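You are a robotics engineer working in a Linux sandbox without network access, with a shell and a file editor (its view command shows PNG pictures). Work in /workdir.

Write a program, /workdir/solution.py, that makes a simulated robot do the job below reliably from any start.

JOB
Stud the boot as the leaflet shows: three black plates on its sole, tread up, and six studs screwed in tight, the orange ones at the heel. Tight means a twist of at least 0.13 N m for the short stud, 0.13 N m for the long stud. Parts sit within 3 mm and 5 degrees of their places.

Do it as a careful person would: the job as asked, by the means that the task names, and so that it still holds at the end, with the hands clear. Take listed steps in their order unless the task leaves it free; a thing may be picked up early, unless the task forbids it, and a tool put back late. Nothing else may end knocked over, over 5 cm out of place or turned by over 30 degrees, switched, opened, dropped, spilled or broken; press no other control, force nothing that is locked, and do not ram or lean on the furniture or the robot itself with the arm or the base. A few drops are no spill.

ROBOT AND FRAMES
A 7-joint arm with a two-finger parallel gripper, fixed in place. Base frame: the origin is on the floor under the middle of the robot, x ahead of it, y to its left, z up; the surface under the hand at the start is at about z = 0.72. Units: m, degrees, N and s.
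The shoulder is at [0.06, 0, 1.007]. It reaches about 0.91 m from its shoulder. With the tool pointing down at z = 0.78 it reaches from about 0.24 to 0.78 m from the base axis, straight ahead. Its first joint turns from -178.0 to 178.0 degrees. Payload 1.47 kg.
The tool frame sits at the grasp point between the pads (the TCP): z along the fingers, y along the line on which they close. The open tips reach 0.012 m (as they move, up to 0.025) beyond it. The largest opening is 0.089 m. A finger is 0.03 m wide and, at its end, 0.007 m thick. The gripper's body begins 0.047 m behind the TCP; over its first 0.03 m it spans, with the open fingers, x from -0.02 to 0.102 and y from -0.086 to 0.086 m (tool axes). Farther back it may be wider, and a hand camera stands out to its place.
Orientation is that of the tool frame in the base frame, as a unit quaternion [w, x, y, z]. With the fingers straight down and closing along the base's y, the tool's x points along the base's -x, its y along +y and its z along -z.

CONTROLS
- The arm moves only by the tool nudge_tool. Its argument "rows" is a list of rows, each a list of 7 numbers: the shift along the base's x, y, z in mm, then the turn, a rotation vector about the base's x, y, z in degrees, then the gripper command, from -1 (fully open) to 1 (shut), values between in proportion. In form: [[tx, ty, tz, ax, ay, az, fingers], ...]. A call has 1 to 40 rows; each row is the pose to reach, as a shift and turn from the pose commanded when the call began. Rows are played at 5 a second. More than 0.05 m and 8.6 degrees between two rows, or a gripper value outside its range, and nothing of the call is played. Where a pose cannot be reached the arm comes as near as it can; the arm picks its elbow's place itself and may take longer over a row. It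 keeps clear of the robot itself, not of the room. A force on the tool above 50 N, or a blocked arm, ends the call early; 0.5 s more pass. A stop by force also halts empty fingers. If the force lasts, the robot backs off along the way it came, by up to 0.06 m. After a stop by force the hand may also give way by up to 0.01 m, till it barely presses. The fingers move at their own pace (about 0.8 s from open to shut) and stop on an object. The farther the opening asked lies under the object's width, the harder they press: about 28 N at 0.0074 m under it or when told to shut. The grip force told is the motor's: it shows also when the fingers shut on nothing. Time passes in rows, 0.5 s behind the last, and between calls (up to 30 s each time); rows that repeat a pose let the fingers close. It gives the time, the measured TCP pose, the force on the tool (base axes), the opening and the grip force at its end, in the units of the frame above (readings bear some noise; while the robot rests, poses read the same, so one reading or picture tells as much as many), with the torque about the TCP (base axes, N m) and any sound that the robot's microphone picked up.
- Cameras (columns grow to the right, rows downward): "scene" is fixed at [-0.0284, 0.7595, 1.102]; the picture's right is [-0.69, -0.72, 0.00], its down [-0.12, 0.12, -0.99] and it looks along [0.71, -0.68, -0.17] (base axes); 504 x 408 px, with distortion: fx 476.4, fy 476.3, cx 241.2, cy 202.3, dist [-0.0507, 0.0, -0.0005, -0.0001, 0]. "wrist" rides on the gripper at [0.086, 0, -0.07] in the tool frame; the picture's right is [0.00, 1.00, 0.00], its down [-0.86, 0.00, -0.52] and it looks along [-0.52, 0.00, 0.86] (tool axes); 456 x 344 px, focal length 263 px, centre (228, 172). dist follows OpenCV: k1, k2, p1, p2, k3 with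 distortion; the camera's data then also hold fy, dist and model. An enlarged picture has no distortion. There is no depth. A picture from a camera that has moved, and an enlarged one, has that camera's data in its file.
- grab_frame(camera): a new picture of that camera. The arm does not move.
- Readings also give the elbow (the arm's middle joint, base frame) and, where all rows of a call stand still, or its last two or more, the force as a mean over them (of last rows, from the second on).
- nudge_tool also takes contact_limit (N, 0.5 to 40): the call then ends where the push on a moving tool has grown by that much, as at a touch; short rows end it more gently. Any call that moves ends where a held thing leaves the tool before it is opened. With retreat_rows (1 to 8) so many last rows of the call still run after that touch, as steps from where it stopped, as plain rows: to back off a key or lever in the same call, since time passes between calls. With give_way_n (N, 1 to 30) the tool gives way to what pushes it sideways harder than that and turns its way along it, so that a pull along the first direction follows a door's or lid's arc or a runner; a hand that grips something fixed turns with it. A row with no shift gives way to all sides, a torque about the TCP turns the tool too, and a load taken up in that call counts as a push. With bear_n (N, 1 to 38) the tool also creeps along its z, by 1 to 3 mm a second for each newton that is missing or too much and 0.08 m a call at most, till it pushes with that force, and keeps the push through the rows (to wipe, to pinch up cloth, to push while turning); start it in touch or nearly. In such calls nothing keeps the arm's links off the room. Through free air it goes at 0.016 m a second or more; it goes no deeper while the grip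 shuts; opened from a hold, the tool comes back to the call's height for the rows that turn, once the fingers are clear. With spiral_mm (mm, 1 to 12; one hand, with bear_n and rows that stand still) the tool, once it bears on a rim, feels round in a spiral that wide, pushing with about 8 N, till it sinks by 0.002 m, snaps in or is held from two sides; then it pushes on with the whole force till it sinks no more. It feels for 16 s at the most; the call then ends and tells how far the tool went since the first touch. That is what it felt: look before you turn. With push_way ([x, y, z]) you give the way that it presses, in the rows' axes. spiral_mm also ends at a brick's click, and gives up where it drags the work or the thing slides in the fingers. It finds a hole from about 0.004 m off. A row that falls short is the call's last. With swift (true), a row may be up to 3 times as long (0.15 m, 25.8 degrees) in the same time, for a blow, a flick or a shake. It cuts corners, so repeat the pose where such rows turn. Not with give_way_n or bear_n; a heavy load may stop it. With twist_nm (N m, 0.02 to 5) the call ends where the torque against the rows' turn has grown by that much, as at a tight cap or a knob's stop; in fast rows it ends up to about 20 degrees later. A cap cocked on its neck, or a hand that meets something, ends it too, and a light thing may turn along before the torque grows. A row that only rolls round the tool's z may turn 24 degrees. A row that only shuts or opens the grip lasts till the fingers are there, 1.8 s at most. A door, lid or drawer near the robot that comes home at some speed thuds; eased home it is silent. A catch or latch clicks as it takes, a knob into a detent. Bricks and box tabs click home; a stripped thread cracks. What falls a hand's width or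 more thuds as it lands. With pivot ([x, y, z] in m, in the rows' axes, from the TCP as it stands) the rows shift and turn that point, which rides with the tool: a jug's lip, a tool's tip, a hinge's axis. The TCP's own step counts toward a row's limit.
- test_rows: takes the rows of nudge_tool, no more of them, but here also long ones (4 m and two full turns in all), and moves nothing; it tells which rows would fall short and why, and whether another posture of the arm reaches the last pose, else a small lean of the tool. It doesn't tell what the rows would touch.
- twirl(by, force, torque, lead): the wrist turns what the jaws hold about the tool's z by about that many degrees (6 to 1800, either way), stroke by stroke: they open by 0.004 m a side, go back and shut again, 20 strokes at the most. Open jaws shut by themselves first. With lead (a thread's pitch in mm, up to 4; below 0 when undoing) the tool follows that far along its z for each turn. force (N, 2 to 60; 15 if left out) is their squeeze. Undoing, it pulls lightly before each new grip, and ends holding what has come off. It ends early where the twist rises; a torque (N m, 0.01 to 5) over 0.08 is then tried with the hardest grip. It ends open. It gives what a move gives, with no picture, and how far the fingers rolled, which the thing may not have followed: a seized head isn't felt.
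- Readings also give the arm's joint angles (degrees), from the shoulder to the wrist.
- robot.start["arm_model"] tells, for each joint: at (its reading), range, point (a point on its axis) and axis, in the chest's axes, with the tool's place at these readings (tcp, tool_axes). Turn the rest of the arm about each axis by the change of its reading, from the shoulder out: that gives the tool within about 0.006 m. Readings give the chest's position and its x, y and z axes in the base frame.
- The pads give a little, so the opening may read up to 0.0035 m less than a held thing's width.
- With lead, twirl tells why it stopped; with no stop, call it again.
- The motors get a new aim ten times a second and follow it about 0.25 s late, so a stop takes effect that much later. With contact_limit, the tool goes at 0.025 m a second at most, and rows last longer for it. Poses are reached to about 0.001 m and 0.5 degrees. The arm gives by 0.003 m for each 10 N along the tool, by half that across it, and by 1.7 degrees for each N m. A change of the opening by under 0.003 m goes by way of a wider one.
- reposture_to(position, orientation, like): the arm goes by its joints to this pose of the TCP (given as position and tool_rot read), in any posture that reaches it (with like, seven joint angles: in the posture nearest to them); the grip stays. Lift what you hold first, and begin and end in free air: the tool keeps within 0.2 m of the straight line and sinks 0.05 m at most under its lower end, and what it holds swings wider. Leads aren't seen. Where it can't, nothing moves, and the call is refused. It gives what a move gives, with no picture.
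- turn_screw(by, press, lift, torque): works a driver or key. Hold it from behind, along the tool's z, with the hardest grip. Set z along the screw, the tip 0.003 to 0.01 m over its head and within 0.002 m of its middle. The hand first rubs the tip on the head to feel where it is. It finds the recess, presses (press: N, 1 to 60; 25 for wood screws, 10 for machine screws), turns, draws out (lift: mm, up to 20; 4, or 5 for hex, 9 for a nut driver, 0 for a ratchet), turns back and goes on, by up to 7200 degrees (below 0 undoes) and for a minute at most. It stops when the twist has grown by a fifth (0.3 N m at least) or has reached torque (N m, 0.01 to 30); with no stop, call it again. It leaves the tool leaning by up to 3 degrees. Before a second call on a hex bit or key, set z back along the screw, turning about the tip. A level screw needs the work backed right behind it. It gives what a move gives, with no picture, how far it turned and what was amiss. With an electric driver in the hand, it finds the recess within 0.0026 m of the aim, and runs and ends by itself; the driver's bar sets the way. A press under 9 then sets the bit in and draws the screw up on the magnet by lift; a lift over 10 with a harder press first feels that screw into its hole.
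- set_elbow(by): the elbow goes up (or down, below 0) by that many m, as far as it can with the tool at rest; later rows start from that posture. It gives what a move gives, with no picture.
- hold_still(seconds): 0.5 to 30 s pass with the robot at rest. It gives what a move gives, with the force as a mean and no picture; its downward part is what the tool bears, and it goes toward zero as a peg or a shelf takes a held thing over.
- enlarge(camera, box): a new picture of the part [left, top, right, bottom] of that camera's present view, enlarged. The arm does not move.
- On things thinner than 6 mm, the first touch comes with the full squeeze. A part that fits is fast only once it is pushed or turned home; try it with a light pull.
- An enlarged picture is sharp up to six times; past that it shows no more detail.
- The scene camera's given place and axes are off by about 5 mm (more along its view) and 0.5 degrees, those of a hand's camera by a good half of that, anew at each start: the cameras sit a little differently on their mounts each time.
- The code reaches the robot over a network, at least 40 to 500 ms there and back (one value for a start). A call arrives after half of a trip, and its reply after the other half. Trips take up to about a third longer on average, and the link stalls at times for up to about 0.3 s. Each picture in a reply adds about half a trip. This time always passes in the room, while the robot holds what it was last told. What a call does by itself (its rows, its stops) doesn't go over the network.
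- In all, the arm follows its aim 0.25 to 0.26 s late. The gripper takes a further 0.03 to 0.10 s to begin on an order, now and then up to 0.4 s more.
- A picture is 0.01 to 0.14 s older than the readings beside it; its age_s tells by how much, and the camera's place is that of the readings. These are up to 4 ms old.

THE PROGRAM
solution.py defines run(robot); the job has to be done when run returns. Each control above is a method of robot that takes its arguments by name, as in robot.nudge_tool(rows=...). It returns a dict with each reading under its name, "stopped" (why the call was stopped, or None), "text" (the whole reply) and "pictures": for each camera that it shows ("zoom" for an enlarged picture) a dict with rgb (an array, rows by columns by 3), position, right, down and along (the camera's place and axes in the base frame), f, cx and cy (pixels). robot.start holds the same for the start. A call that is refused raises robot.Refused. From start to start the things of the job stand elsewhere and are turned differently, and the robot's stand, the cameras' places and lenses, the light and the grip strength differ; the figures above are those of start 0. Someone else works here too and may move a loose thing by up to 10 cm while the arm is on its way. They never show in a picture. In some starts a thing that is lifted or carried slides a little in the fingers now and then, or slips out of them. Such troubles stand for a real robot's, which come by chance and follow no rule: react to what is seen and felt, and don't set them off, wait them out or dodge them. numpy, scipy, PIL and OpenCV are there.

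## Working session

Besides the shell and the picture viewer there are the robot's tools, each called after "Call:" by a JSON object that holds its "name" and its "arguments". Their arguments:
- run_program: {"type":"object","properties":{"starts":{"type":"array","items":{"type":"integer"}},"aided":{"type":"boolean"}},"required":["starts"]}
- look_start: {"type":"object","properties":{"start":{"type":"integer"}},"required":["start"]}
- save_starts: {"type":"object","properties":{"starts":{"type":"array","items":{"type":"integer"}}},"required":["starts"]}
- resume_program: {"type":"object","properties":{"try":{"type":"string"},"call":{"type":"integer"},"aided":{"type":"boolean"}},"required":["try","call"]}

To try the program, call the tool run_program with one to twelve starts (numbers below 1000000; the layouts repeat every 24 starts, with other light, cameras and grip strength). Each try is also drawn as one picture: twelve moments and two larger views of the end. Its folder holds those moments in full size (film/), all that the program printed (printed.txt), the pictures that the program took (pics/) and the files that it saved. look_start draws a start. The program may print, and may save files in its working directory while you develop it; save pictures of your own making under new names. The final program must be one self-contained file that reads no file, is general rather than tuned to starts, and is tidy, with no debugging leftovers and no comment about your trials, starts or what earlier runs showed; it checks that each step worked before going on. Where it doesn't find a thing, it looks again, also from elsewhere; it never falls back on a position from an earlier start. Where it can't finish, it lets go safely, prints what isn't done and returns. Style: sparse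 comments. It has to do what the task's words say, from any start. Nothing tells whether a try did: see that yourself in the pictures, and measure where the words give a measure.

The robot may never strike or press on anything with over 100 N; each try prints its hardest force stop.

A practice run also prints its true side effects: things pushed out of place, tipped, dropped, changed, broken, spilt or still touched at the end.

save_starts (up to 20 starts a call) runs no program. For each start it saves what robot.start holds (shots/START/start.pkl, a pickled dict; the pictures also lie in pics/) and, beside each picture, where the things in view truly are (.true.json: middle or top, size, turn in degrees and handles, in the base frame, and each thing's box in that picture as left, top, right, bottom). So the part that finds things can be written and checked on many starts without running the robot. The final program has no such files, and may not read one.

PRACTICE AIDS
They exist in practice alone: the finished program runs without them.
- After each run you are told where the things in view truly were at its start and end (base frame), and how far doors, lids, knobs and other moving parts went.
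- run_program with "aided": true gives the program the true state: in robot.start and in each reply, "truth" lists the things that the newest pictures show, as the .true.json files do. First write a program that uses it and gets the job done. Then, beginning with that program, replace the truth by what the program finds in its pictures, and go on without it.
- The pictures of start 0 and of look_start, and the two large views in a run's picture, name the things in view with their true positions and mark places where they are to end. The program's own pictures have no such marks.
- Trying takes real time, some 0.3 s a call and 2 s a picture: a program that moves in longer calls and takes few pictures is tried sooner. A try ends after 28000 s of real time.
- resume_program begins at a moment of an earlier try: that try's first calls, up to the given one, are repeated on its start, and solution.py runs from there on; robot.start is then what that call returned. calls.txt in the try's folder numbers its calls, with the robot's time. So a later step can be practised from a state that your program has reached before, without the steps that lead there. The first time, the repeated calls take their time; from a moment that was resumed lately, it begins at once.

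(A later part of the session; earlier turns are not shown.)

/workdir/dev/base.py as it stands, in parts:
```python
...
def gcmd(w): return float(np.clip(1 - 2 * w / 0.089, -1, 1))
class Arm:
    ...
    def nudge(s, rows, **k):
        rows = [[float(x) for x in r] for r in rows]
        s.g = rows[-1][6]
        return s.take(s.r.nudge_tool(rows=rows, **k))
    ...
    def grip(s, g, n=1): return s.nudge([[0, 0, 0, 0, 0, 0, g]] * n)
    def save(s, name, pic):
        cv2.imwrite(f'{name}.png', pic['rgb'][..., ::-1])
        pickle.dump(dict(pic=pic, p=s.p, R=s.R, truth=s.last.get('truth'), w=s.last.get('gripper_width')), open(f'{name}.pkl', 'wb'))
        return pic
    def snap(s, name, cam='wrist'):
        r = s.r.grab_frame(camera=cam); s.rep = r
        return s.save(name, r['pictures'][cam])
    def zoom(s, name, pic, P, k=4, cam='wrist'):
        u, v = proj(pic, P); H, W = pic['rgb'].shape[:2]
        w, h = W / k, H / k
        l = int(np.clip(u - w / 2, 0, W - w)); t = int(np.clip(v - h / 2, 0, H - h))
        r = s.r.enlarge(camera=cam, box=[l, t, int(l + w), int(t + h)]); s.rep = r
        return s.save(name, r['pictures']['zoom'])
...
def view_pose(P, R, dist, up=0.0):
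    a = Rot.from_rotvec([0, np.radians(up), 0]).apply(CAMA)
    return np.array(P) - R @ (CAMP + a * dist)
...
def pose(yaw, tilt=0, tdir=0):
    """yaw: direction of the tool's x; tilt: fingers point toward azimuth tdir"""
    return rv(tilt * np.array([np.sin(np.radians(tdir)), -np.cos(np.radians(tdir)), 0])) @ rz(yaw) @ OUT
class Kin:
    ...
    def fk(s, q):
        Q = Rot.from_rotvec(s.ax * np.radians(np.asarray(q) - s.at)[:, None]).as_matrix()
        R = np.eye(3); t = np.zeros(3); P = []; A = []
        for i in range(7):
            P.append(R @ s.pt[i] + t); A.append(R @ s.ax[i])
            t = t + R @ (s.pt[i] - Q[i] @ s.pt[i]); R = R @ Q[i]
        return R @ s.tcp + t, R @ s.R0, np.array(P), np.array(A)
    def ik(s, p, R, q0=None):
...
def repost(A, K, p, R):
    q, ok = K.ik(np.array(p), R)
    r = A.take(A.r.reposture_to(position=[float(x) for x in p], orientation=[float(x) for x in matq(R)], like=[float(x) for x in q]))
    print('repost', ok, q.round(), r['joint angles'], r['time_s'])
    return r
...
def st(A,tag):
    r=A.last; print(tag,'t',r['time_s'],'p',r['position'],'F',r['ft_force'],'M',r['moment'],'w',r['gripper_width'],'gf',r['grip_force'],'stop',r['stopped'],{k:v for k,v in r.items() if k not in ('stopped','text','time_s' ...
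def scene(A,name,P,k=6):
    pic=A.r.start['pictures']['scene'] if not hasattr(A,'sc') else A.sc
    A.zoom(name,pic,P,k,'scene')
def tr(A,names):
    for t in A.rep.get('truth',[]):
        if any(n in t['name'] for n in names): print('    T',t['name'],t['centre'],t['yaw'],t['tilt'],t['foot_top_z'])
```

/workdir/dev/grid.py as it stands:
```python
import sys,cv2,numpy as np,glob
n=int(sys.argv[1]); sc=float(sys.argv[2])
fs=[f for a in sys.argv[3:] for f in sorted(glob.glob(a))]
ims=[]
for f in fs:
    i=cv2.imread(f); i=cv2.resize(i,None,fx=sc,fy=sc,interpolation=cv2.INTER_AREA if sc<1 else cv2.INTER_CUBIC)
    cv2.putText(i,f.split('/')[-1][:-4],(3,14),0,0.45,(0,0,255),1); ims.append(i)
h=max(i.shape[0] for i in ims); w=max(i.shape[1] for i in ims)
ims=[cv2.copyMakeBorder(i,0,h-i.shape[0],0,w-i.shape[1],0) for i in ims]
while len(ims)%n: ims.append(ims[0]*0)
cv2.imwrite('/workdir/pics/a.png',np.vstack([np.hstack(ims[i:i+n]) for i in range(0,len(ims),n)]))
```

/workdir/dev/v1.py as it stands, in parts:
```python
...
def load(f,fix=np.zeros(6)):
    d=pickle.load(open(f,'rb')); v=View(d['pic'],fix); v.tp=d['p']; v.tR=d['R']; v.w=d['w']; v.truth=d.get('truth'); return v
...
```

View /workdir/pics/a.png

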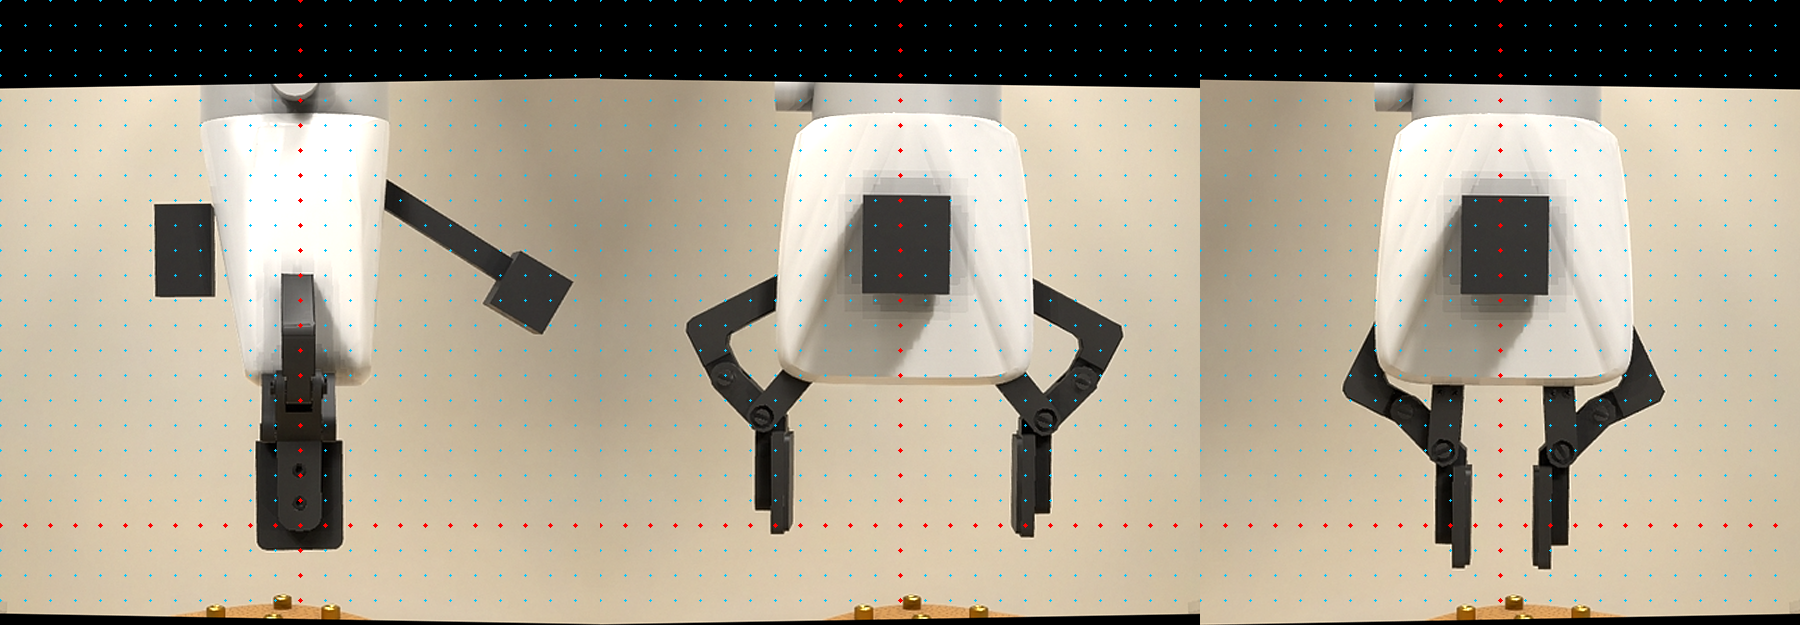

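```bash
cd /workdir
cat >> dev/base.py <<'EOF'
class Arm2(Arm):
    def __init__(s, robot):
        super().__init__(robot); s.cp=s.p.copy(); s.cR=s.R.copy()
    def sync(s): s.cp=s.p.copy(); s.cR=s.R.copy()
    def mv(s,p,R=None,g=None,step=0.04,astep=7.5,rep=0,**k):
        R=s.cR if R is None else R; p=np.array(p,float)
        d=p-s.cp; w=Rot.from_matrix(R@s.cR.T).as_rotvec(degrees=True)
        n=int(max(1,np.ceil(np.linalg.norm(d)/step),np.ceil(np.linalg.norm(w)/astep))); g=s.g if g is None else g
        r=s.nudge([[*(d*1000*i/n),*(w*i/n),g] for i in list(range(1,n+1))+[n]*rep],**k)
        s.cp=p; s.cR=R
        if r['stopped'] or np.linalg.norm(s.p-p)>0.005:
            print('mv',p.round(4),((s.p-p)*1000).round(1),r['stopped']); s.sync()
        return r
    def fine(s,p,R,n=4,tol=0.0004,**k):
        p=np.array(p,float); s.mv(p,R,rep=3,**k)
        for i in range(n):
            e=p-s.p
            if np.linalg.norm(e)<tol: break
            s.mv(s.cp+0.8*e,rep=2)
        print('  fine',i,((p-s.p)*1000).round(1),s.last['joint angles'])
def frame(z,x):
    z=np.array(z,float); z/=np.linalg.norm(z); x=np.array(x,float); x=x-z*(x@z); x/=np.linalg.norm(x); return np.stack([x,np.cross(z,x),z],1)
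def azv(a): return np.array([np.cos(np.radians(a)),np.sin(np.radians(a)),0])
UP=np.array([0,0,1.])
EOF
cat > dev/e5.py <<'EOF'
def run(robot):
    A = Arm2(robot); K=Kin(robot.start)
    print(time.time())
    repost(A,K,[0.55,-0.25,1.0],pose(-60)); A.sync()
    A.mv([0.6,-0.34,0.9],pose(-100),g=gcmd(0.03))
    al=15; tilt=66
    c=np.array([0.672,-0.339,0.7395]); a=azv(80)
    R=frame(-UP*np.cos(np.radians(al))+a*np.sin(np.radians(al)),-a)
    c2=c+a*0.0050+UP*0.0005
    p=c2+R[:,0]*0.015-R[:,2]*0.025
    A.mv(p+UP*0.04,R,rep=3); pic=A.snap('a0w'); A.zoom('a0',pic,c,5)
    A.fine(p+UP*0.015,R); A.mv(A.cp-UP*0.015,step=0.003,contact_limit=4); st(A,'down')
    A.grip(1,3); st(A,'grip'); scene(A,'a1',c)
    A.mv(A.cp+UP*0.04,rep=3); st(A,'lift'); pic=A.snap('a2w'); A.zoom('a2',pic,A.p+A.R@[-0.01,0,0.02],4); tr(A,['short'])
    Rin=R.T@a; tipin=R.T@(c+a*0.011-p); print(Rin,tipin)
    H=np.array([0.605,-0.302,0.743])
    R2=pose(25,tilt,25); p2=H-R2@tipin
    A.mv([0.6,-0.32,0.87],pose(-30,20,-30)); A.mv(p2+UP*0.08,pose(25,40,25));print(A.last['joint angles']); A.mv(p2+UP*0.04,R2,rep=3); st(A,'over'); print(A.last['joint angles'])
    pic=A.snap('a3w'); A.zoom('a3',pic,A.p+A.R@[-0.01,0,0.02],4); tr(A,['short'])
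    A.fine(p2+UP*0.003,R2); pic=A.snap('a4w'); A.zoom('a4',pic,H,4); scene(A,'a5',H)
    A.mv(A.cp-UP*0.009,step=0.001,contact_limit=3); st(A,'touch'); print((A.p-p2)*1000); A.zoom('a6',pic,H,4); scene(A,'a7',H); tr(A,['short'])
    A.grip(gcmd(0.027),3); A.zoom('a8',pic,H,4);
    A.mv(A.cp+UP*0.04,rep=2); pic=A.snap('a9w'); A.zoom('a9',pic,H,4); tr(A,['short'])
    print(time.time())
EOF
cat dev/base.py dev/e5.py > solution.py
```

```text
(no output)
```

Call:
{"name": "run_program", "arguments": {"starts": [0], "aided": true}}

```text
start 0: the program ran to its end; ended at 43 s after 34 calls; force stops 0; side effects: none; picture: runs/008_start0/film.png
truly, at the start (base frame, m): toe plate middle [0.58, 0.21, 0.746], turned -2.0 degrees; heel plate middle [0.66, 0.216, 0.746], turned 3.0 degrees; ball plate middle [0.74, 0.208, 0.746], turned 0.0 degrees; short stud middle [0.512, -0.214, 0.742], turned 7.0 degrees; short stud middle [0.667, -0.24, 0.748], turned -73.0 degrees; short stud middle [0.672, -0.339, 0.739], turned 170.0 degrees; short stud middle [0.718, -0.338, 0.739], turned 10.0 degrees; long stud middle [0.522, -0.342, 0.745], turned -147.0 degrees; long stud middle [0.717, -0.195, 0.74], turned 178.0 degrees; boot on its last middle [0.655, -0.03, 0.818], turned -90.0 degrees
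truly, at the end (base frame, m): toe plate middle [0.58, 0.21, 0.746], turned -2.0 degrees; heel plate middle [0.66, 0.216, 0.746], turned 3.0 degrees; ball plate middle [0.74, 0.208, 0.746], turned 0.0 degrees; short stud middle [0.512, -0.214, 0.742], turned 7.0 degrees; short stud middle [0.667, -0.24, 0.748], turned -73.0 degrees; short stud middle [0.606, -0.301, 0.748], turned -36.0 degrees; short stud middle [0.718, -0.338, 0.739], turned 10.0 degrees; long stud middle [0.522, -0.342, 0.745], turned -147.0 degrees; long stud middle [0.717, -0.195, 0.74], turned 178.0 degrees; boot stud work board middle [0.655, -0.03, 0.731], turned -90.0 degrees; boot on its last middle [0.655, -0.03, 0.818], turned -90.0 degrees; yellow duster middle [0.585, -0.598, 0.74]; blue duster middle [0.771, -0.605, 0.74]
1797876263.79287
repost True [-27.  15.   0.  93.  -0.  72.  33.] [-26.7, 14.8, -0.4, 92.9, 0.1, 72.5, 33.0] 2.9
mv [ 0.6692 -0.3547  0.8003] [-5.  -0.2  7.6] None
mv [ 0.6692 -0.3547  0.7753] [-4.9  0.9 21. ] None
mv [ 0.6704 -0.3566  0.777 ] [-4.   4.5  1.1] None
mv [ 0.6711 -0.3552  0.7758] [-4.8  1.7 -0.5] None
  fine 3 [ 2.9 -1.2 -0. ] [-35.7, 78.2, 5.1, 23.6, 8.3, 84.1, 64.5]
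down t 15.7 p [0.666, -0.3525, 0.7598] F [0.1, 0.0, 0.6] M [0.02, 0.0, -0.02] w 0.0307 gf 0.2 stop None {}
grip t 17.5 p [0.6662, -0.3524, 0.7601] F [0.1, 0.4, -0.2] M [-0.02, -0.03, -0.01] w 0.0197 gf 28.0 stop None {'mean force': [-0.06, 0.01, 0.36]}
lift t 19.7 p [0.6657, -0.3524, 0.7998] F [0.5, -0.4, -1.3] M [0.02, -0.03, 0.03] w 0.0197 gf 27.6 stop None {'mean force': [-0.16, 0.43, 0.38]}
    T short stud [0.512, -0.214, 0.742] 7.0 0 [0.731, 0.753]
    T short stud [0.667, -0.24, 0.748] -73.0 0 [0.736, 0.759]
    T short stud [0.668, -0.339, 0.779] 170.0 90 [0.766, 0.792]
    T short stud [0.718, -0.338, 0.739] 10.0 90 [0.727, 0.752]
[-0.9659  0.      0.2588] [-0.0207  0.      0.027 ]
[-93.4, 49.8, 62.1, 111.6, -9.7, 25.5, -65.0]
over t 29.8 p [0.5909, -0.3093, 0.8121] F [0.0, -0.1, -1.4] M [0.0, 0.02, 0.01] w 0.0197 gf 28.2 stop None {'mean force': [-0.06, -0.08, -0.55]}
[-105.8, 81.1, 70.1, 113.6, -10.3, 17.6, -86.8]
    T short stud [0.512, -0.214, 0.742] 7.0 0 [0.731, 0.753]
    T short stud [0.667, -0.24, 0.748] -73.0 0 [0.736, 0.759]
    T short stud [0.607, -0.302, 0.795] -36.0 10 [0.782, 0.808]
    T short stud [0.718, -0.338, 0.739] 10.0 90 [0.727, 0.752]
  fine 1 [0.1 0.  0.3] [-104.6, 85.1, 67.5, 111.6, -11.5, 16.9, -89.7]
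touch t 37.8 p [0.5908, -0.3086, 0.7677] F [0.5, 0.0, -0.3] M [-0.01, -0.01, 0.0] w 0.0197 gf 28.5 stop None {}
[ 0.5663  0.2856 -5.1759]
    T short stud [0.512, -0.214, 0.742] 7.0 0 [0.731, 0.753]
    T short stud [0.667, -0.24, 0.748] -73.0 0 [0.736, 0.759]
    T short stud [0.607, -0.301, 0.75] -36.0 10 [0.737, 0.764]
    T short stud [0.718, -0.338, 0.739] 10.0 90 [0.727, 0.752]
    T short stud [0.512, -0.214, 0.742] 7.0 0 [0.731, 0.753]
    T short stud [0.667, -0.24, 0.748] -73.0 0 [0.736, 0.759]
    T short stud [0.606, -0.301, 0.748] -36.0 0 [0.736, 0.759]
    T short stud [0.718, -0.338, 0.739] 10.0 90 [0.727, 0.752]
1797876304.3984194
```

```bash
cd /workdir/runs/008_start0; python3 /workdir/dev/grid.py 4 0.9 'a?.png' a4w.png a9w.png
```

```text
(no output)
```

View /workdir/pics/a.png

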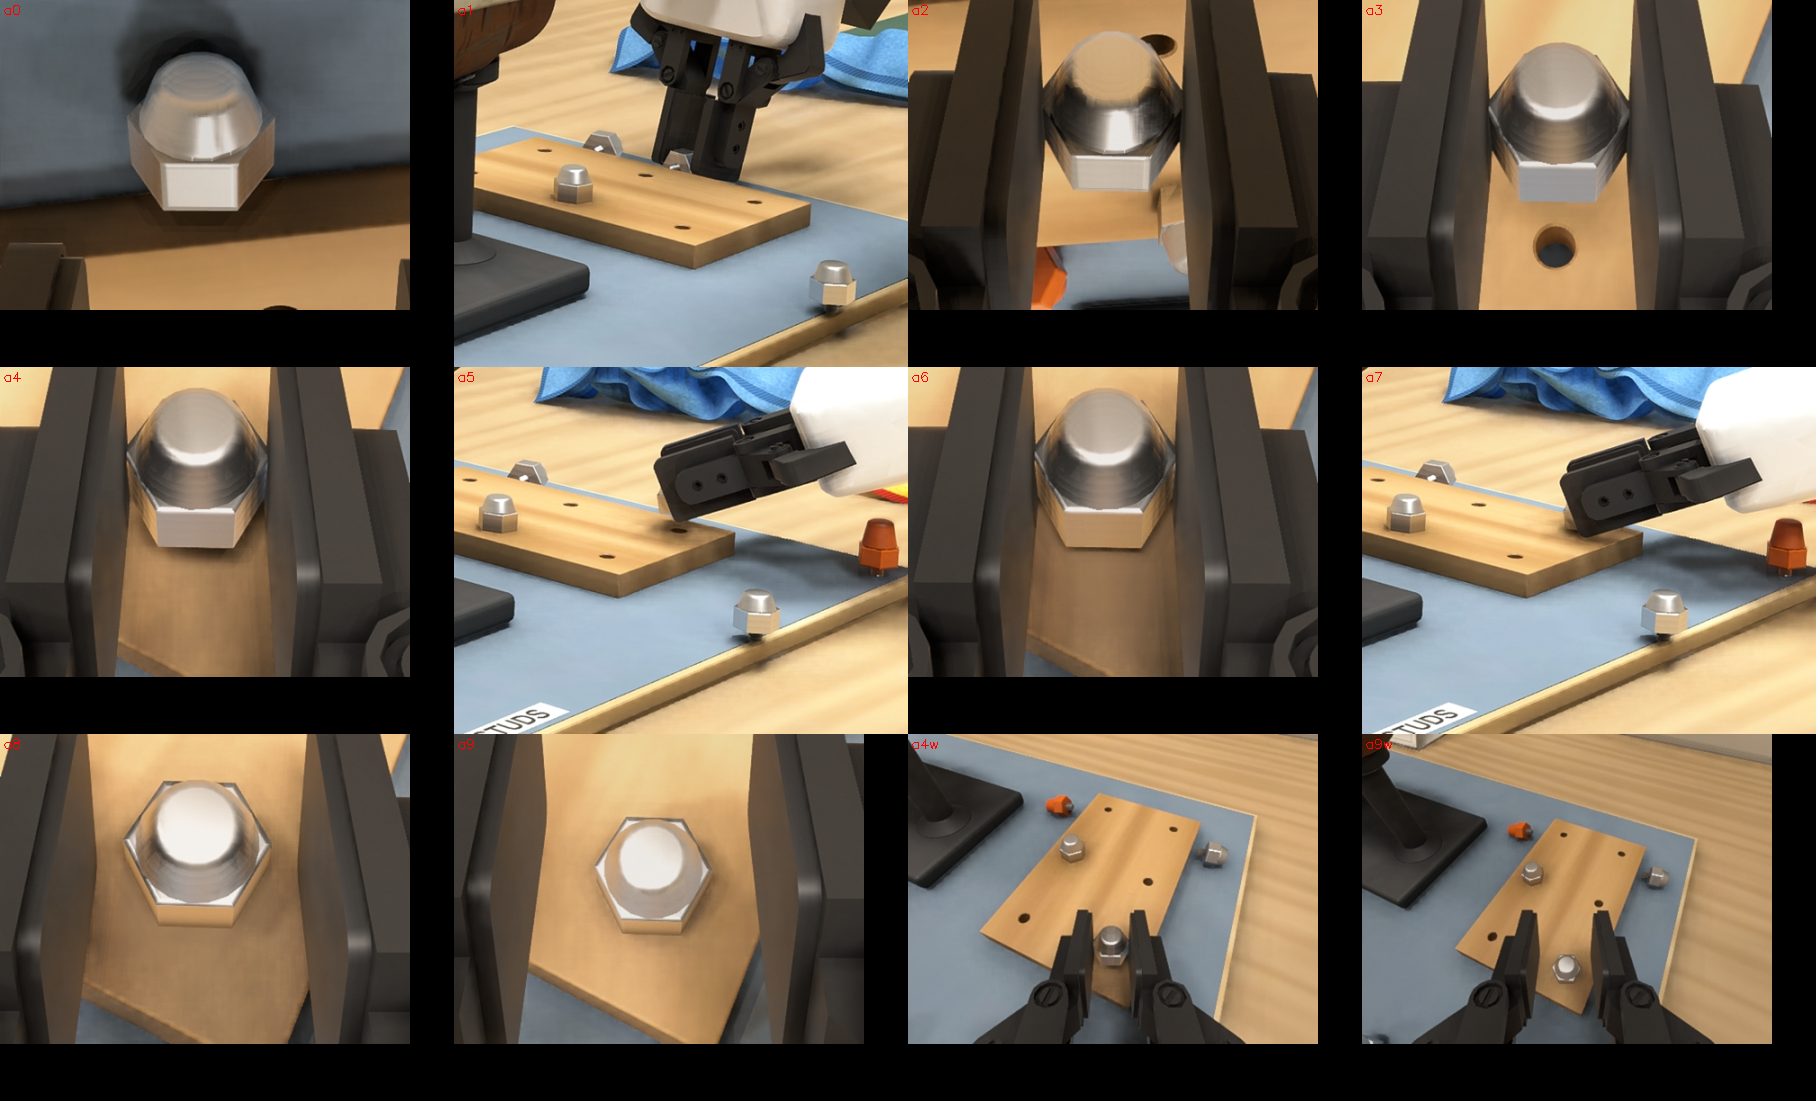

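```bash
cd /workdir
cat > /tmp/t.py <<'EOF'
import sys; sys.path.insert(0,'/workdir/dev')
from base import *
K=Kin(pickle.load(open('/workdir/shots/0/start.pkl','rb')))
def track(q,p,R,W,lam=1e-4,rw=0.3,n=30):
    q=np.array(q,float); p0,R0=K.fk(q)[:2]; w=Rot.from_matrix(R@R0.T).as_rotvec()
    for k in range(1,n+1):
        pk=p0+(p-p0)*k/n; Rk=Rot.from_rotvec(w*k/n).as_matrix()@R0
        for it in range(3):
            p1,R1,P,A=K.fk(q); e=np.r_[pk-p1,rw*Rot.from_matrix(Rk@R1.T).as_rotvec()]
            J=np.vstack([np.cross(A,p1-P).T,rw*A.T])
            q+=np.degrees(W*(J.T@np.linalg.solve((J*W)@J.T+lam*np.eye(6),e)))
    return q
W=np.ones(7)
q=[-35.7, 78.2, 5.1, 23.6, 8.3, 84.1, 64.5]
q=track(q,np.array([0.6,-0.32,0.87]),pose(-30,20,-30),W); print(q)
q=track(q,np.array([0.591,-0.309,0.852]),pose(25,40,25),W); print(q,'obs [-93.4, 49.8, 62.1, 111.6, -9.7, 25.5, -65.0]')
q=track([-93.4, 49.8, 62.1, 111.6, -9.7, 25.5, -65.0],np.array([0.591,-0.309,0.812]),pose(25,66,25),W); print(q,'obs [-105.8, 81.1, 70.1, 113.6, -10.3, 17.6, -86.8]')
obs=[[-4.0, 33.3, -3.9, 70.5, 2.6, 76.2, -7.6],[-12.1, 24.9, 10.8, 83.9, -4.8, 71.3, -91.0],[-21.2, 20.0, 18.9, 91.6, -6.9, 69.5, -150.8]]
for a,b in zip(obs,obs[1:]): print(track(a,*K.fk(b)[:2],W),b)
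for psi in (-70,-50,-27,0,25): print(psi,K.ik(np.array([0.591,-0.309,0.77]),pose(psi,66,psi)))
EOF
python3 /tmp/t.py
cat > dev/e6.py <<'EOF'
def run(robot):
    t0=time.time()
    A = Arm2(robot); K=Kin(robot.start)
    w=robot.start['pictures']['wrist']
    Co=A.R.T@(w['position']-A.p); CR=A.R.T@np.stack([w['right'],w['down'],w['along']],1)
    def cam():
        R=A.R@CR; return dict(position=A.p+A.R@Co,right=R[:,0],down=R[:,1],along=R[:,2],f=w['f'],cx=w['cx'],cy=w['cy'],rgb=w['rgb'])
    repost(A,K,[0.40,0.08,1.2],pose(0,40,0)); A.sync(); A.mv(A.cp,rep=2)
    A.snap('over'); T=A.rep['truth']
    B=np.array([t for t in T if t['name'].startswith('boot on')][0]['centre']); B[2]=0
    P=B+[0,0.016,0.904]
    for i,(yaw,tilt,dist,k) in enumerate(((0,25,0.3,2.5),(0,0,0.18,1.5),(100,0,0.19,1.3),(0,20,0.2,0),(-100,0,0.19,1.3),(0,25,0.19,1.6))):
        R=pose(yaw,tilt,0); A.mv(view_pose(P,R,dist,up=-8),R,rep=4 if k else 0)
        if k: A.zoom(f'c{i}',cam(),P,k)
    for i,(off,R,dist) in enumerate((([0.0,-0.28,0.735],pose(0,31,0),0.38),([0.0,-0.28,0.735],pose(-20,5,0),0.27))):
        A.mv(view_pose(B+off,R,dist,up=-9),R,rep=4); print(A.last['joint angles'])
        A.snap(f's{i}'); T=A.rep['truth']
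        if i==0:
            for j,b in enumerate(([0,0,228,172],[228,0,456,172],[0,130,228,302],[228,130,456,302])):
                A.save(f't{j}',robot.enlarge(camera='wrist',box=b)['pictures']['zoom'])
            studs=[t for t in T if t['name'].endswith('stud')]
        for j,t in enumerate(studs): A.zoom(f'z{j}_{i}',cam(),t['centre'],6)
    R=pose(0,31,0); A.mv(view_pose(B+[0,-0.1,0.745],R,0.38),R);A.mv(view_pose(B+[0,0.26,0.745],R,0.36,up=-9),R,rep=4); print(A.last['joint angles'])
    A.snap('p'); T=A.rep['truth']; plates=[t for t in T if t['name'].endswith('plate')]
    for j,t in enumerate(plates): A.zoom(f'p{j}',cam(),t['centre'],4)
    pickle.dump(dict(B=B,studs=studs,plates=plates,all=T),open('truth.pkl','wb'))
    print('real',t0,time.time())
EOF
cat dev/base.py dev/e6.py > solution.py
```

```text
[-41.381   24.7617  11.3707 108.5005  -8.9481  27.3916   5.3721]
[-88.394   43.7504  56.5534 111.3462   4.8822  25.6407 -74.8514] obs [-93.4, 49.8, 62.1, 111.6, -9.7, 25.5, -65.0]
[-105.75     80.9836   70.0156  113.7959  -10.3368   17.2723  -86.5289] obs [-105.8, 81.1, 70.1, 113.6, -10.3, 17.6, -86.8]
[-12.0483  24.8958  10.7333  83.9004  -4.77    71.2982 -91.0182] [-12.1, 24.9, 10.8, 83.9, -4.8, 71.3, -91.0]
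[ -21.1297   19.9916   18.8148   91.6007   -6.8677   69.4971 -150.821 ] [-21.2, 20.0, 18.9, 91.6, -6.9, 69.5, -150.8]
-70 (array([ -17.4082,   39.0984,    0.    ,  113.712 , -112.9955,   52.0154,  152.5991]), True)
-50 (array([ -23.8154,   35.291 ,    0.    ,  119.9205, -144.9143,   44.5186,  164.7148]), True)
-27 (array([-32.5348,  53.3209,   0.    , 124.1735,  -5.6435, -63.5166,   0.2695]), True)
0 (array([ -40.0154,   36.9037,    0.    ,  117.3929,  127.7   ,   47.9314, -157.9302]), True)
25 (array([ -46.9188,   44.1677,    0.    ,  104.6568,   92.1157,   60.3345, -145.508 ]), True)
```

Call:
{"name": "run_program", "arguments": {"starts": [8,15,18,13,6,23], "aided": true}}

```text
start 8: the program ran to its end; ended at 43 s after 40 calls; force stops 0; side effects: none; picture: runs/009_start8/film.png
truly, at the start (base frame, m): toe plate middle [0.53, 0.36, 0.746], turned -2.0 degrees; heel plate middle [0.61, 0.365, 0.746], turned 3.0 degrees; ball plate middle [0.69, 0.358, 0.746], turned 0.0 degrees; short stud middle [0.512, -0.071, 0.742], turned -45.0 degrees; short stud middle [0.608, -0.049, 0.742], turned -37.0 degrees; short stud middle [0.602, -0.229, 0.729], turned 44.0 degrees; short stud middle [0.655, -0.253, 0.729], turned 65.0 degrees; long stud middle [0.518, -0.206, 0.745], turned -1.0 degrees; long stud middle [0.735, -0.115, 0.745], turned -82.0 degrees; boot on its last middle [0.605, 0.12, 0.818], turned -90.0 degrees
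truly, at the end (base frame, m): toe plate middle [0.53, 0.36, 0.746], turned -2.0 degrees; heel plate middle [0.61, 0.365, 0.746], turned 3.0 degrees; ball plate middle [0.69, 0.358, 0.746], turned 0.0 degrees; short stud middle [0.512, -0.071, 0.742], turned -45.0 degrees; short stud middle [0.608, -0.049, 0.742], turned -37.0 degrees; short stud middle [0.602, -0.229, 0.729], turned 44.0 degrees; short stud middle [0.655, -0.253, 0.729], turned 65.0 degrees; long stud middle [0.518, -0.206, 0.745], turned -1.0 degrees; long stud middle [0.735, -0.115, 0.745], turned -82.0 degrees; leaflet middle [0.852, 0.435, 0.853], turned -89.0 degrees; boot on its last middle [0.605, 0.12, 0.818], turned -90.0 degrees; boot stud work board middle [0.605, 0.12, 0.731], turned -90.0 degrees
repost True [ 21. -51.   0. 135. -15.  59.  24.] [20.6, -51.1, 0.1, 135.0, -15.3, 59.0, 24.5] 4.0
[-1.9, 3.4, -15.8, 118.1, 19.7, 30.0, -32.2]
[-0.8, 37.0, -22.4, 83.9, 17.6, 57.6, -7.7]
[33.7, 23.9, 6.0, 90.3, -31.0, 44.8, 56.6]
real 1797876485.4244409 1797876526.0723412

start 15: the program ran to its end; ended at 44 s after 40 calls; force stops 0; side effects: none; picture: runs/009_start15/film.png
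truly, at the start (base frame, m): toe plate middle [0.53, 0.21, 0.746], turned -2.0 degrees; heel plate middle [0.61, 0.215, 0.746], turned 3.0 degrees; ball plate middle [0.69, 0.208, 0.746], turned 0.0 degrees; short stud middle [0.498, -0.225, 0.742], turned 157.0 degrees; short stud middle [0.554, -0.208, 0.742], turned -16.0 degrees; short stud middle [0.616, -0.427, 0.729], turned 174.0 degrees; short stud middle [0.65, -0.405, 0.731], turned 29.0 degrees; long stud middle [0.465, -0.268, 0.745], turned -12.0 degrees; long stud middle [0.679, -0.24, 0.75], turned -5.0 degrees; boot on its last middle [0.605, -0.03, 0.818], turned -90.0 degrees
truly, at the end (base frame, m): toe plate middle [0.53, 0.21, 0.746], turned -2.0 degrees; heel plate middle [0.61, 0.215, 0.746], turned 3.0 degrees; ball plate middle [0.69, 0.208, 0.746], turned 0.0 degrees; short stud middle [0.498, -0.225, 0.742], turned 157.0 degrees; short stud middle [0.554, -0.208, 0.742], turned -16.0 degrees; short stud middle [0.616, -0.427, 0.729], turned 174.0 degrees; short stud middle [0.65, -0.405, 0.731], turned 29.0 degrees; long stud middle [0.465, -0.268, 0.745], turned -12.0 degrees; long stud middle [0.679, -0.24, 0.75], turned -5.0 degrees; leaflet middle [0.852, 0.264, 0.853], turned -90.0 degrees; boot on its last middle [0.605, -0.03, 0.818], turned -90.0 degrees; boot stud work board middle [0.605, -0.03, 0.731], turned -90.0 degrees
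repost True [ 21. -51.   0. 135. -15.  59.  24.] [20.5, -51.2, 0.3, 135.1, -15.3, 58.9, 24.4] 4.1
[-6.7, 17.7, -29.4, 99.9, 37.8, 43.4, -56.3]
[-12.9, 54.7, -33.1, 56.7, 30.9, 71.5, -22.5]
[27.0, 8.6, -2.3, 112.5, -23.1, 32.6, 41.3]
real 1797876473.6723628 1797876514.4031177

start 18: the program crashed; ended at 6 s after 3 calls; force stops 0; side effects: none; picture: runs/009_start18/film.png
truly, at the start (base frame, m): toe plate middle [0.53, 0.46, 0.746], turned -2.0 degrees; heel plate middle [0.61, 0.465, 0.746], turned 3.0 degrees; ball plate middle [0.69, 0.458, 0.746], turned 0.0 degrees; short stud middle [0.506, 0.002, 0.742], turned 72.0 degrees; short stud middle [0.616, 0.047, 0.739], turned 99.0 degrees; short stud middle [0.604, -0.146, 0.731], turned -78.0 degrees; short stud middle [0.731, -0.104, 0.742], turned -74.0 degrees; long stud middle [0.551, -0.161, 0.734], turned 168.0 degrees; long stud middle [0.682, 0.039, 0.745], turned 156.0 degrees; boot on its last middle [0.605, 0.22, 0.818], turned -90.0 degrees; boot stud work board middle [0.605, 0.22, 0.731], turned -90.0 degrees
truly, at the end (base frame, m): toe plate middle [0.53, 0.46, 0.746], turned -2.0 degrees; heel plate middle [0.61, 0.465, 0.746], turned 3.0 degrees; ball plate middle [0.69, 0.458, 0.746], turned 0.0 degrees; short stud middle [0.506, 0.002, 0.742], turned 72.0 degrees; short stud middle [0.616, 0.047, 0.739], turned 99.0 degrees; short stud middle [0.604, -0.146, 0.731], turned -78.0 degrees; short stud middle [0.731, -0.104, 0.742], turned -74.0 degrees; long stud middle [0.551, -0.161, 0.734], turned 168.0 degrees; long stud middle [0.682, 0.039, 0.745], turned 156.0 degrees
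repost True [ 21. -51.   0. 135. -15.  59.  24.] [22.1, -51.0, -0.7, 134.9, -16.6, 59.3, 25.3] 4.1
Traceback (most recent call last):
  File "solution.py", line 138, in run
    B=np.array([t for t in T if t['name'].startswith('boot on')][0]['centre']); B[2]=0
               ~~~~~~~~~~~~~~~~~~~~~~~~~~~~~~~~~~~~~~~~~~~~~~~~~^^^
IndexError: list index out of range

start 13: the program ran to its end; ended at 42 s after 40 calls; force stops 0; side effects: none; picture: runs/009_start13/film.png
truly, at the start (base frame, m): toe plate middle [0.53, 0.26, 0.746], turned -2.0 degrees; heel plate middle [0.61, 0.265, 0.746], turned 3.0 degrees; ball plate middle [0.69, 0.258, 0.746], turned 0.0 degrees; short stud middle [0.518, -0.212, 0.739], turned -92.0 degrees; short stud middle [0.617, -0.19, 0.748], turned -73.0 degrees; short stud middle [0.672, -0.349, 0.731], turned 34.0 degrees; short stud middle [0.736, -0.332, 0.731], turned -51.0 degrees; long stud middle [0.596, -0.385, 0.729], turned 11.0 degrees; long stud middle [0.804, -0.157, 0.729], turned 100.0 degrees; boot on its last middle [0.605, 0.02, 0.818], turned -90.0 degrees; boot stud work board middle [0.605, 0.02, 0.731], turned -90.0 degrees
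truly, at the end (base frame, m): toe plate middle [0.53, 0.26, 0.746], turned -2.0 degrees; heel plate middle [0.61, 0.265, 0.746], turned 3.0 degrees; ball plate middle [0.69, 0.258, 0.746], turned 0.0 degrees; short stud middle [0.518, -0.212, 0.739], turned -92.0 degrees; short stud middle [0.617, -0.19, 0.748], turned -73.0 degrees; short stud middle [0.672, -0.349, 0.731], turned 34.0 degrees; short stud middle [0.736, -0.332, 0.731], turned -51.0 degrees; long stud middle [0.596, -0.385, 0.729], turned 11.0 degrees; long stud middle [0.804, -0.157, 0.729], turned 100.0 degrees; leaflet middle [0.869, 0.28, 0.853], turned -91.0 degrees; boot on its last middle [0.605, 0.02, 0.818], turned -90.0 degrees; boot stud work board middle [0.605, 0.02, 0.731], turned -90.0 degrees
repost True [ 21. -51.   0. 135. -15.  59.  24.] [20.9, -51.1, 0.0, 135.1, -15.7, 58.9, 24.3] 4.1
[-3.6, 11.7, -26.1, 107.6, 32.1, 37.9, -49.1]
[-7.3, 47.0, -30.2, 69.6, 26.9, 65.1, -18.6]
[28.5, 12.7, 1.3, 106.5, -26.2, 36.1, 47.9]
real 1797876486.2507467 1797876525.2394814

start 6: the program ran to its end; ended at 59 s after 40 calls; force stops 0; side effects: none; picture: runs/009_start6/film.png
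truly, at the start (base frame, m): toe plate middle [0.53, 0.26, 0.746], turned -2.0 degrees; heel plate middle [0.61, 0.265, 0.746], turned 3.0 degrees; ball plate middle [0.69, 0.258, 0.746], turned 0.0 degrees; short stud middle [0.519, -0.179, 0.739], turned 79.0 degrees; short stud middle [0.594, -0.16, 0.742], turned 161.0 degrees; short stud middle [0.582, -0.337, 0.728], turned -69.0 degrees; short stud middle [0.708, -0.263, 0.742], turned -3.0 degrees; long stud middle [0.517, -0.313, 0.745], turned -96.0 degrees; long stud middle [0.769, -0.214, 0.729], turned 84.0 degrees; boot on its last middle [0.605, 0.02, 0.818], turned -90.0 degrees
truly, at the end (base frame, m): toe plate middle [0.53, 0.26, 0.746], turned -2.0 degrees; heel plate middle [0.61, 0.265, 0.746], turned 3.0 degrees; ball plate middle [0.69, 0.258, 0.746], turned 0.0 degrees; short stud middle [0.519, -0.179, 0.739], turned 79.0 degrees; short stud middle [0.594, -0.16, 0.742], turned 161.0 degrees; short stud middle [0.582, -0.337, 0.728], turned -69.0 degrees; short stud middle [0.708, -0.263, 0.742], turned -3.0 degrees; long stud middle [0.517, -0.313, 0.745], turned -96.0 degrees; long stud middle [0.769, -0.214, 0.729], turned 84.0 degrees; leaflet middle [0.867, 0.322, 0.853], turned -92.0 degrees; boot on its last middle [0.605, 0.02, 0.818], turned -90.0 degrees; boot stud work board middle [0.605, 0.02, 0.731], turned -90.0 degrees
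repost True [ 21. -51.   0. 135. -15.  59.  24.] [20.8, -51.0, 0.0, 135.0, -15.5, 58.9, 24.3] 4.1
[-2.8, 11.3, -26.9, 107.8, 32.0, 38.0, -49.2]
[-6.9, 46.8, -30.6, 69.6, 26.7, 65.6, -18.8]
[28.9, 12.8, 1.0, 106.6, -26.2, 36.0, 47.9]
real 1797876473.9148664 1797876521.5284944

start 23: the program crashed; ended at 5 s after 3 calls; force stops 0; side effects: none; picture: runs/009_start23/film.png
truly, at the start (base frame, m): toe plate middle [0.53, 0.16, 0.746], turned -2.0 degrees; heel plate middle [0.61, 0.165, 0.746], turned 3.0 degrees; ball plate middle [0.69, 0.158, 0.746], turned 0.0 degrees; short stud middle [0.445, -0.309, 0.728], turned -75.0 degrees; short stud middle [0.596, -0.253, 0.739], turned -81.0 degrees; short stud middle [0.594, -0.414, 0.742], turned 40.0 degrees; short stud middle [0.658, -0.393, 0.742], turned 49.0 degrees; long stud middle [0.505, -0.436, 0.734], turned 26.0 degrees; long stud middle [0.668, -0.25, 0.745], turned 115.0 degrees; boot on its last middle [0.605, -0.08, 0.818], turned -90.0 degrees
truly, at the end (base frame, m): toe plate middle [0.53, 0.16, 0.746], turned -2.0 degrees; heel plate middle [0.61, 0.165, 0.746], turned 3.0 degrees; ball plate middle [0.69, 0.158, 0.746], turned 0.0 degrees; short stud middle [0.445, -0.309, 0.728], turned -75.0 degrees; short stud middle [0.596, -0.253, 0.739], turned -81.0 degrees; short stud middle [0.594, -0.414, 0.742], turned 40.0 degrees; short stud middle [0.658, -0.393, 0.742], turned 49.0 degrees; long stud middle [0.505, -0.436, 0.734], turned 26.0 degrees
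repost True [ 21. -51.   0. 135. -15.  59.  24.] [21.3, -51.0, -0.3, 135.1, -15.9, 58.9, 24.8] 3.4
Traceback (most recent call last):
  File "solution.py", line 138, in run
    B=np.array([t for t in T if t['name'].startswith('boot on')][0]['centre']); B[2]=0
               ~~~~~~~~~~~~~~~~~~~~~~~~~~~~~~~~~~~~~~~~~~~~~~~~~^^^
IndexError: list index out of range
```

```bash
cd /workdir
python3 dev/grid.py 4 1 'runs/009_start[168]*/over.png' 'runs/009_start8/s?.png' 'runs/009_start15/s?.png' 'runs/009_start8/t?.png' runs/009_start8/p.png runs/009_start8/c[025].png
```

```text
(no output)
```

View /workdir/pics/a.png

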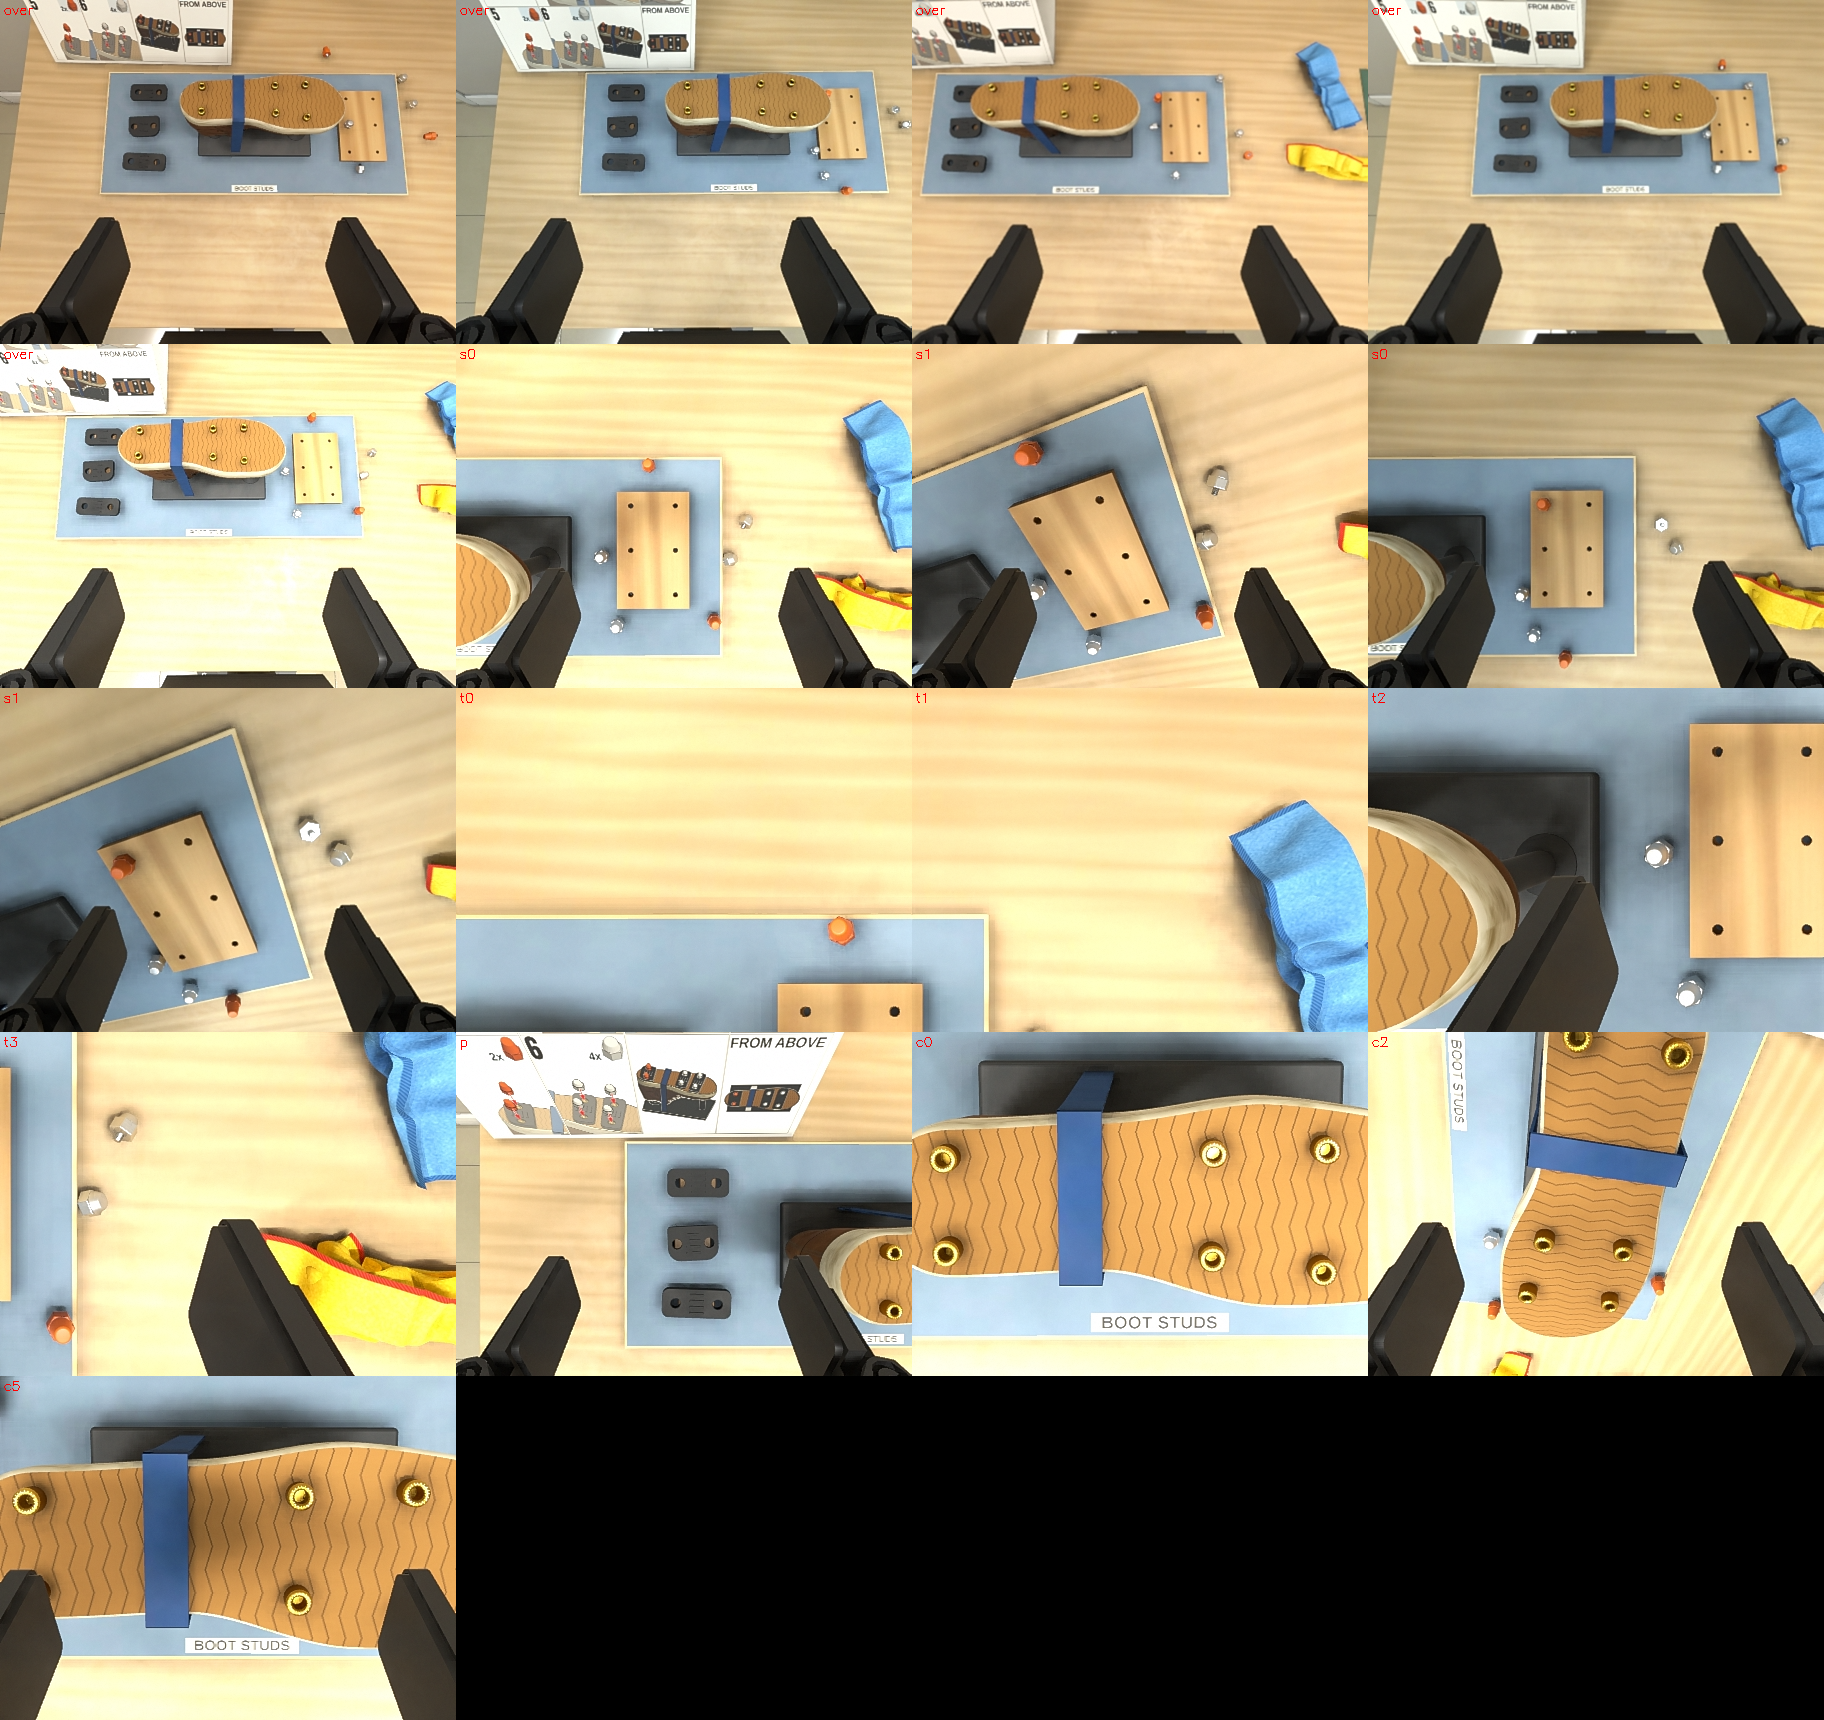

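```bash
cd /workdir; python3 dev/grid.py 8 0.5 'runs/009_start8/z?_?.png' 'runs/009_start15/z?_?.png' 'runs/009_start13/z?_?.png' 'runs/009_start6/z?_?.png'
```

```text
(no output)
```

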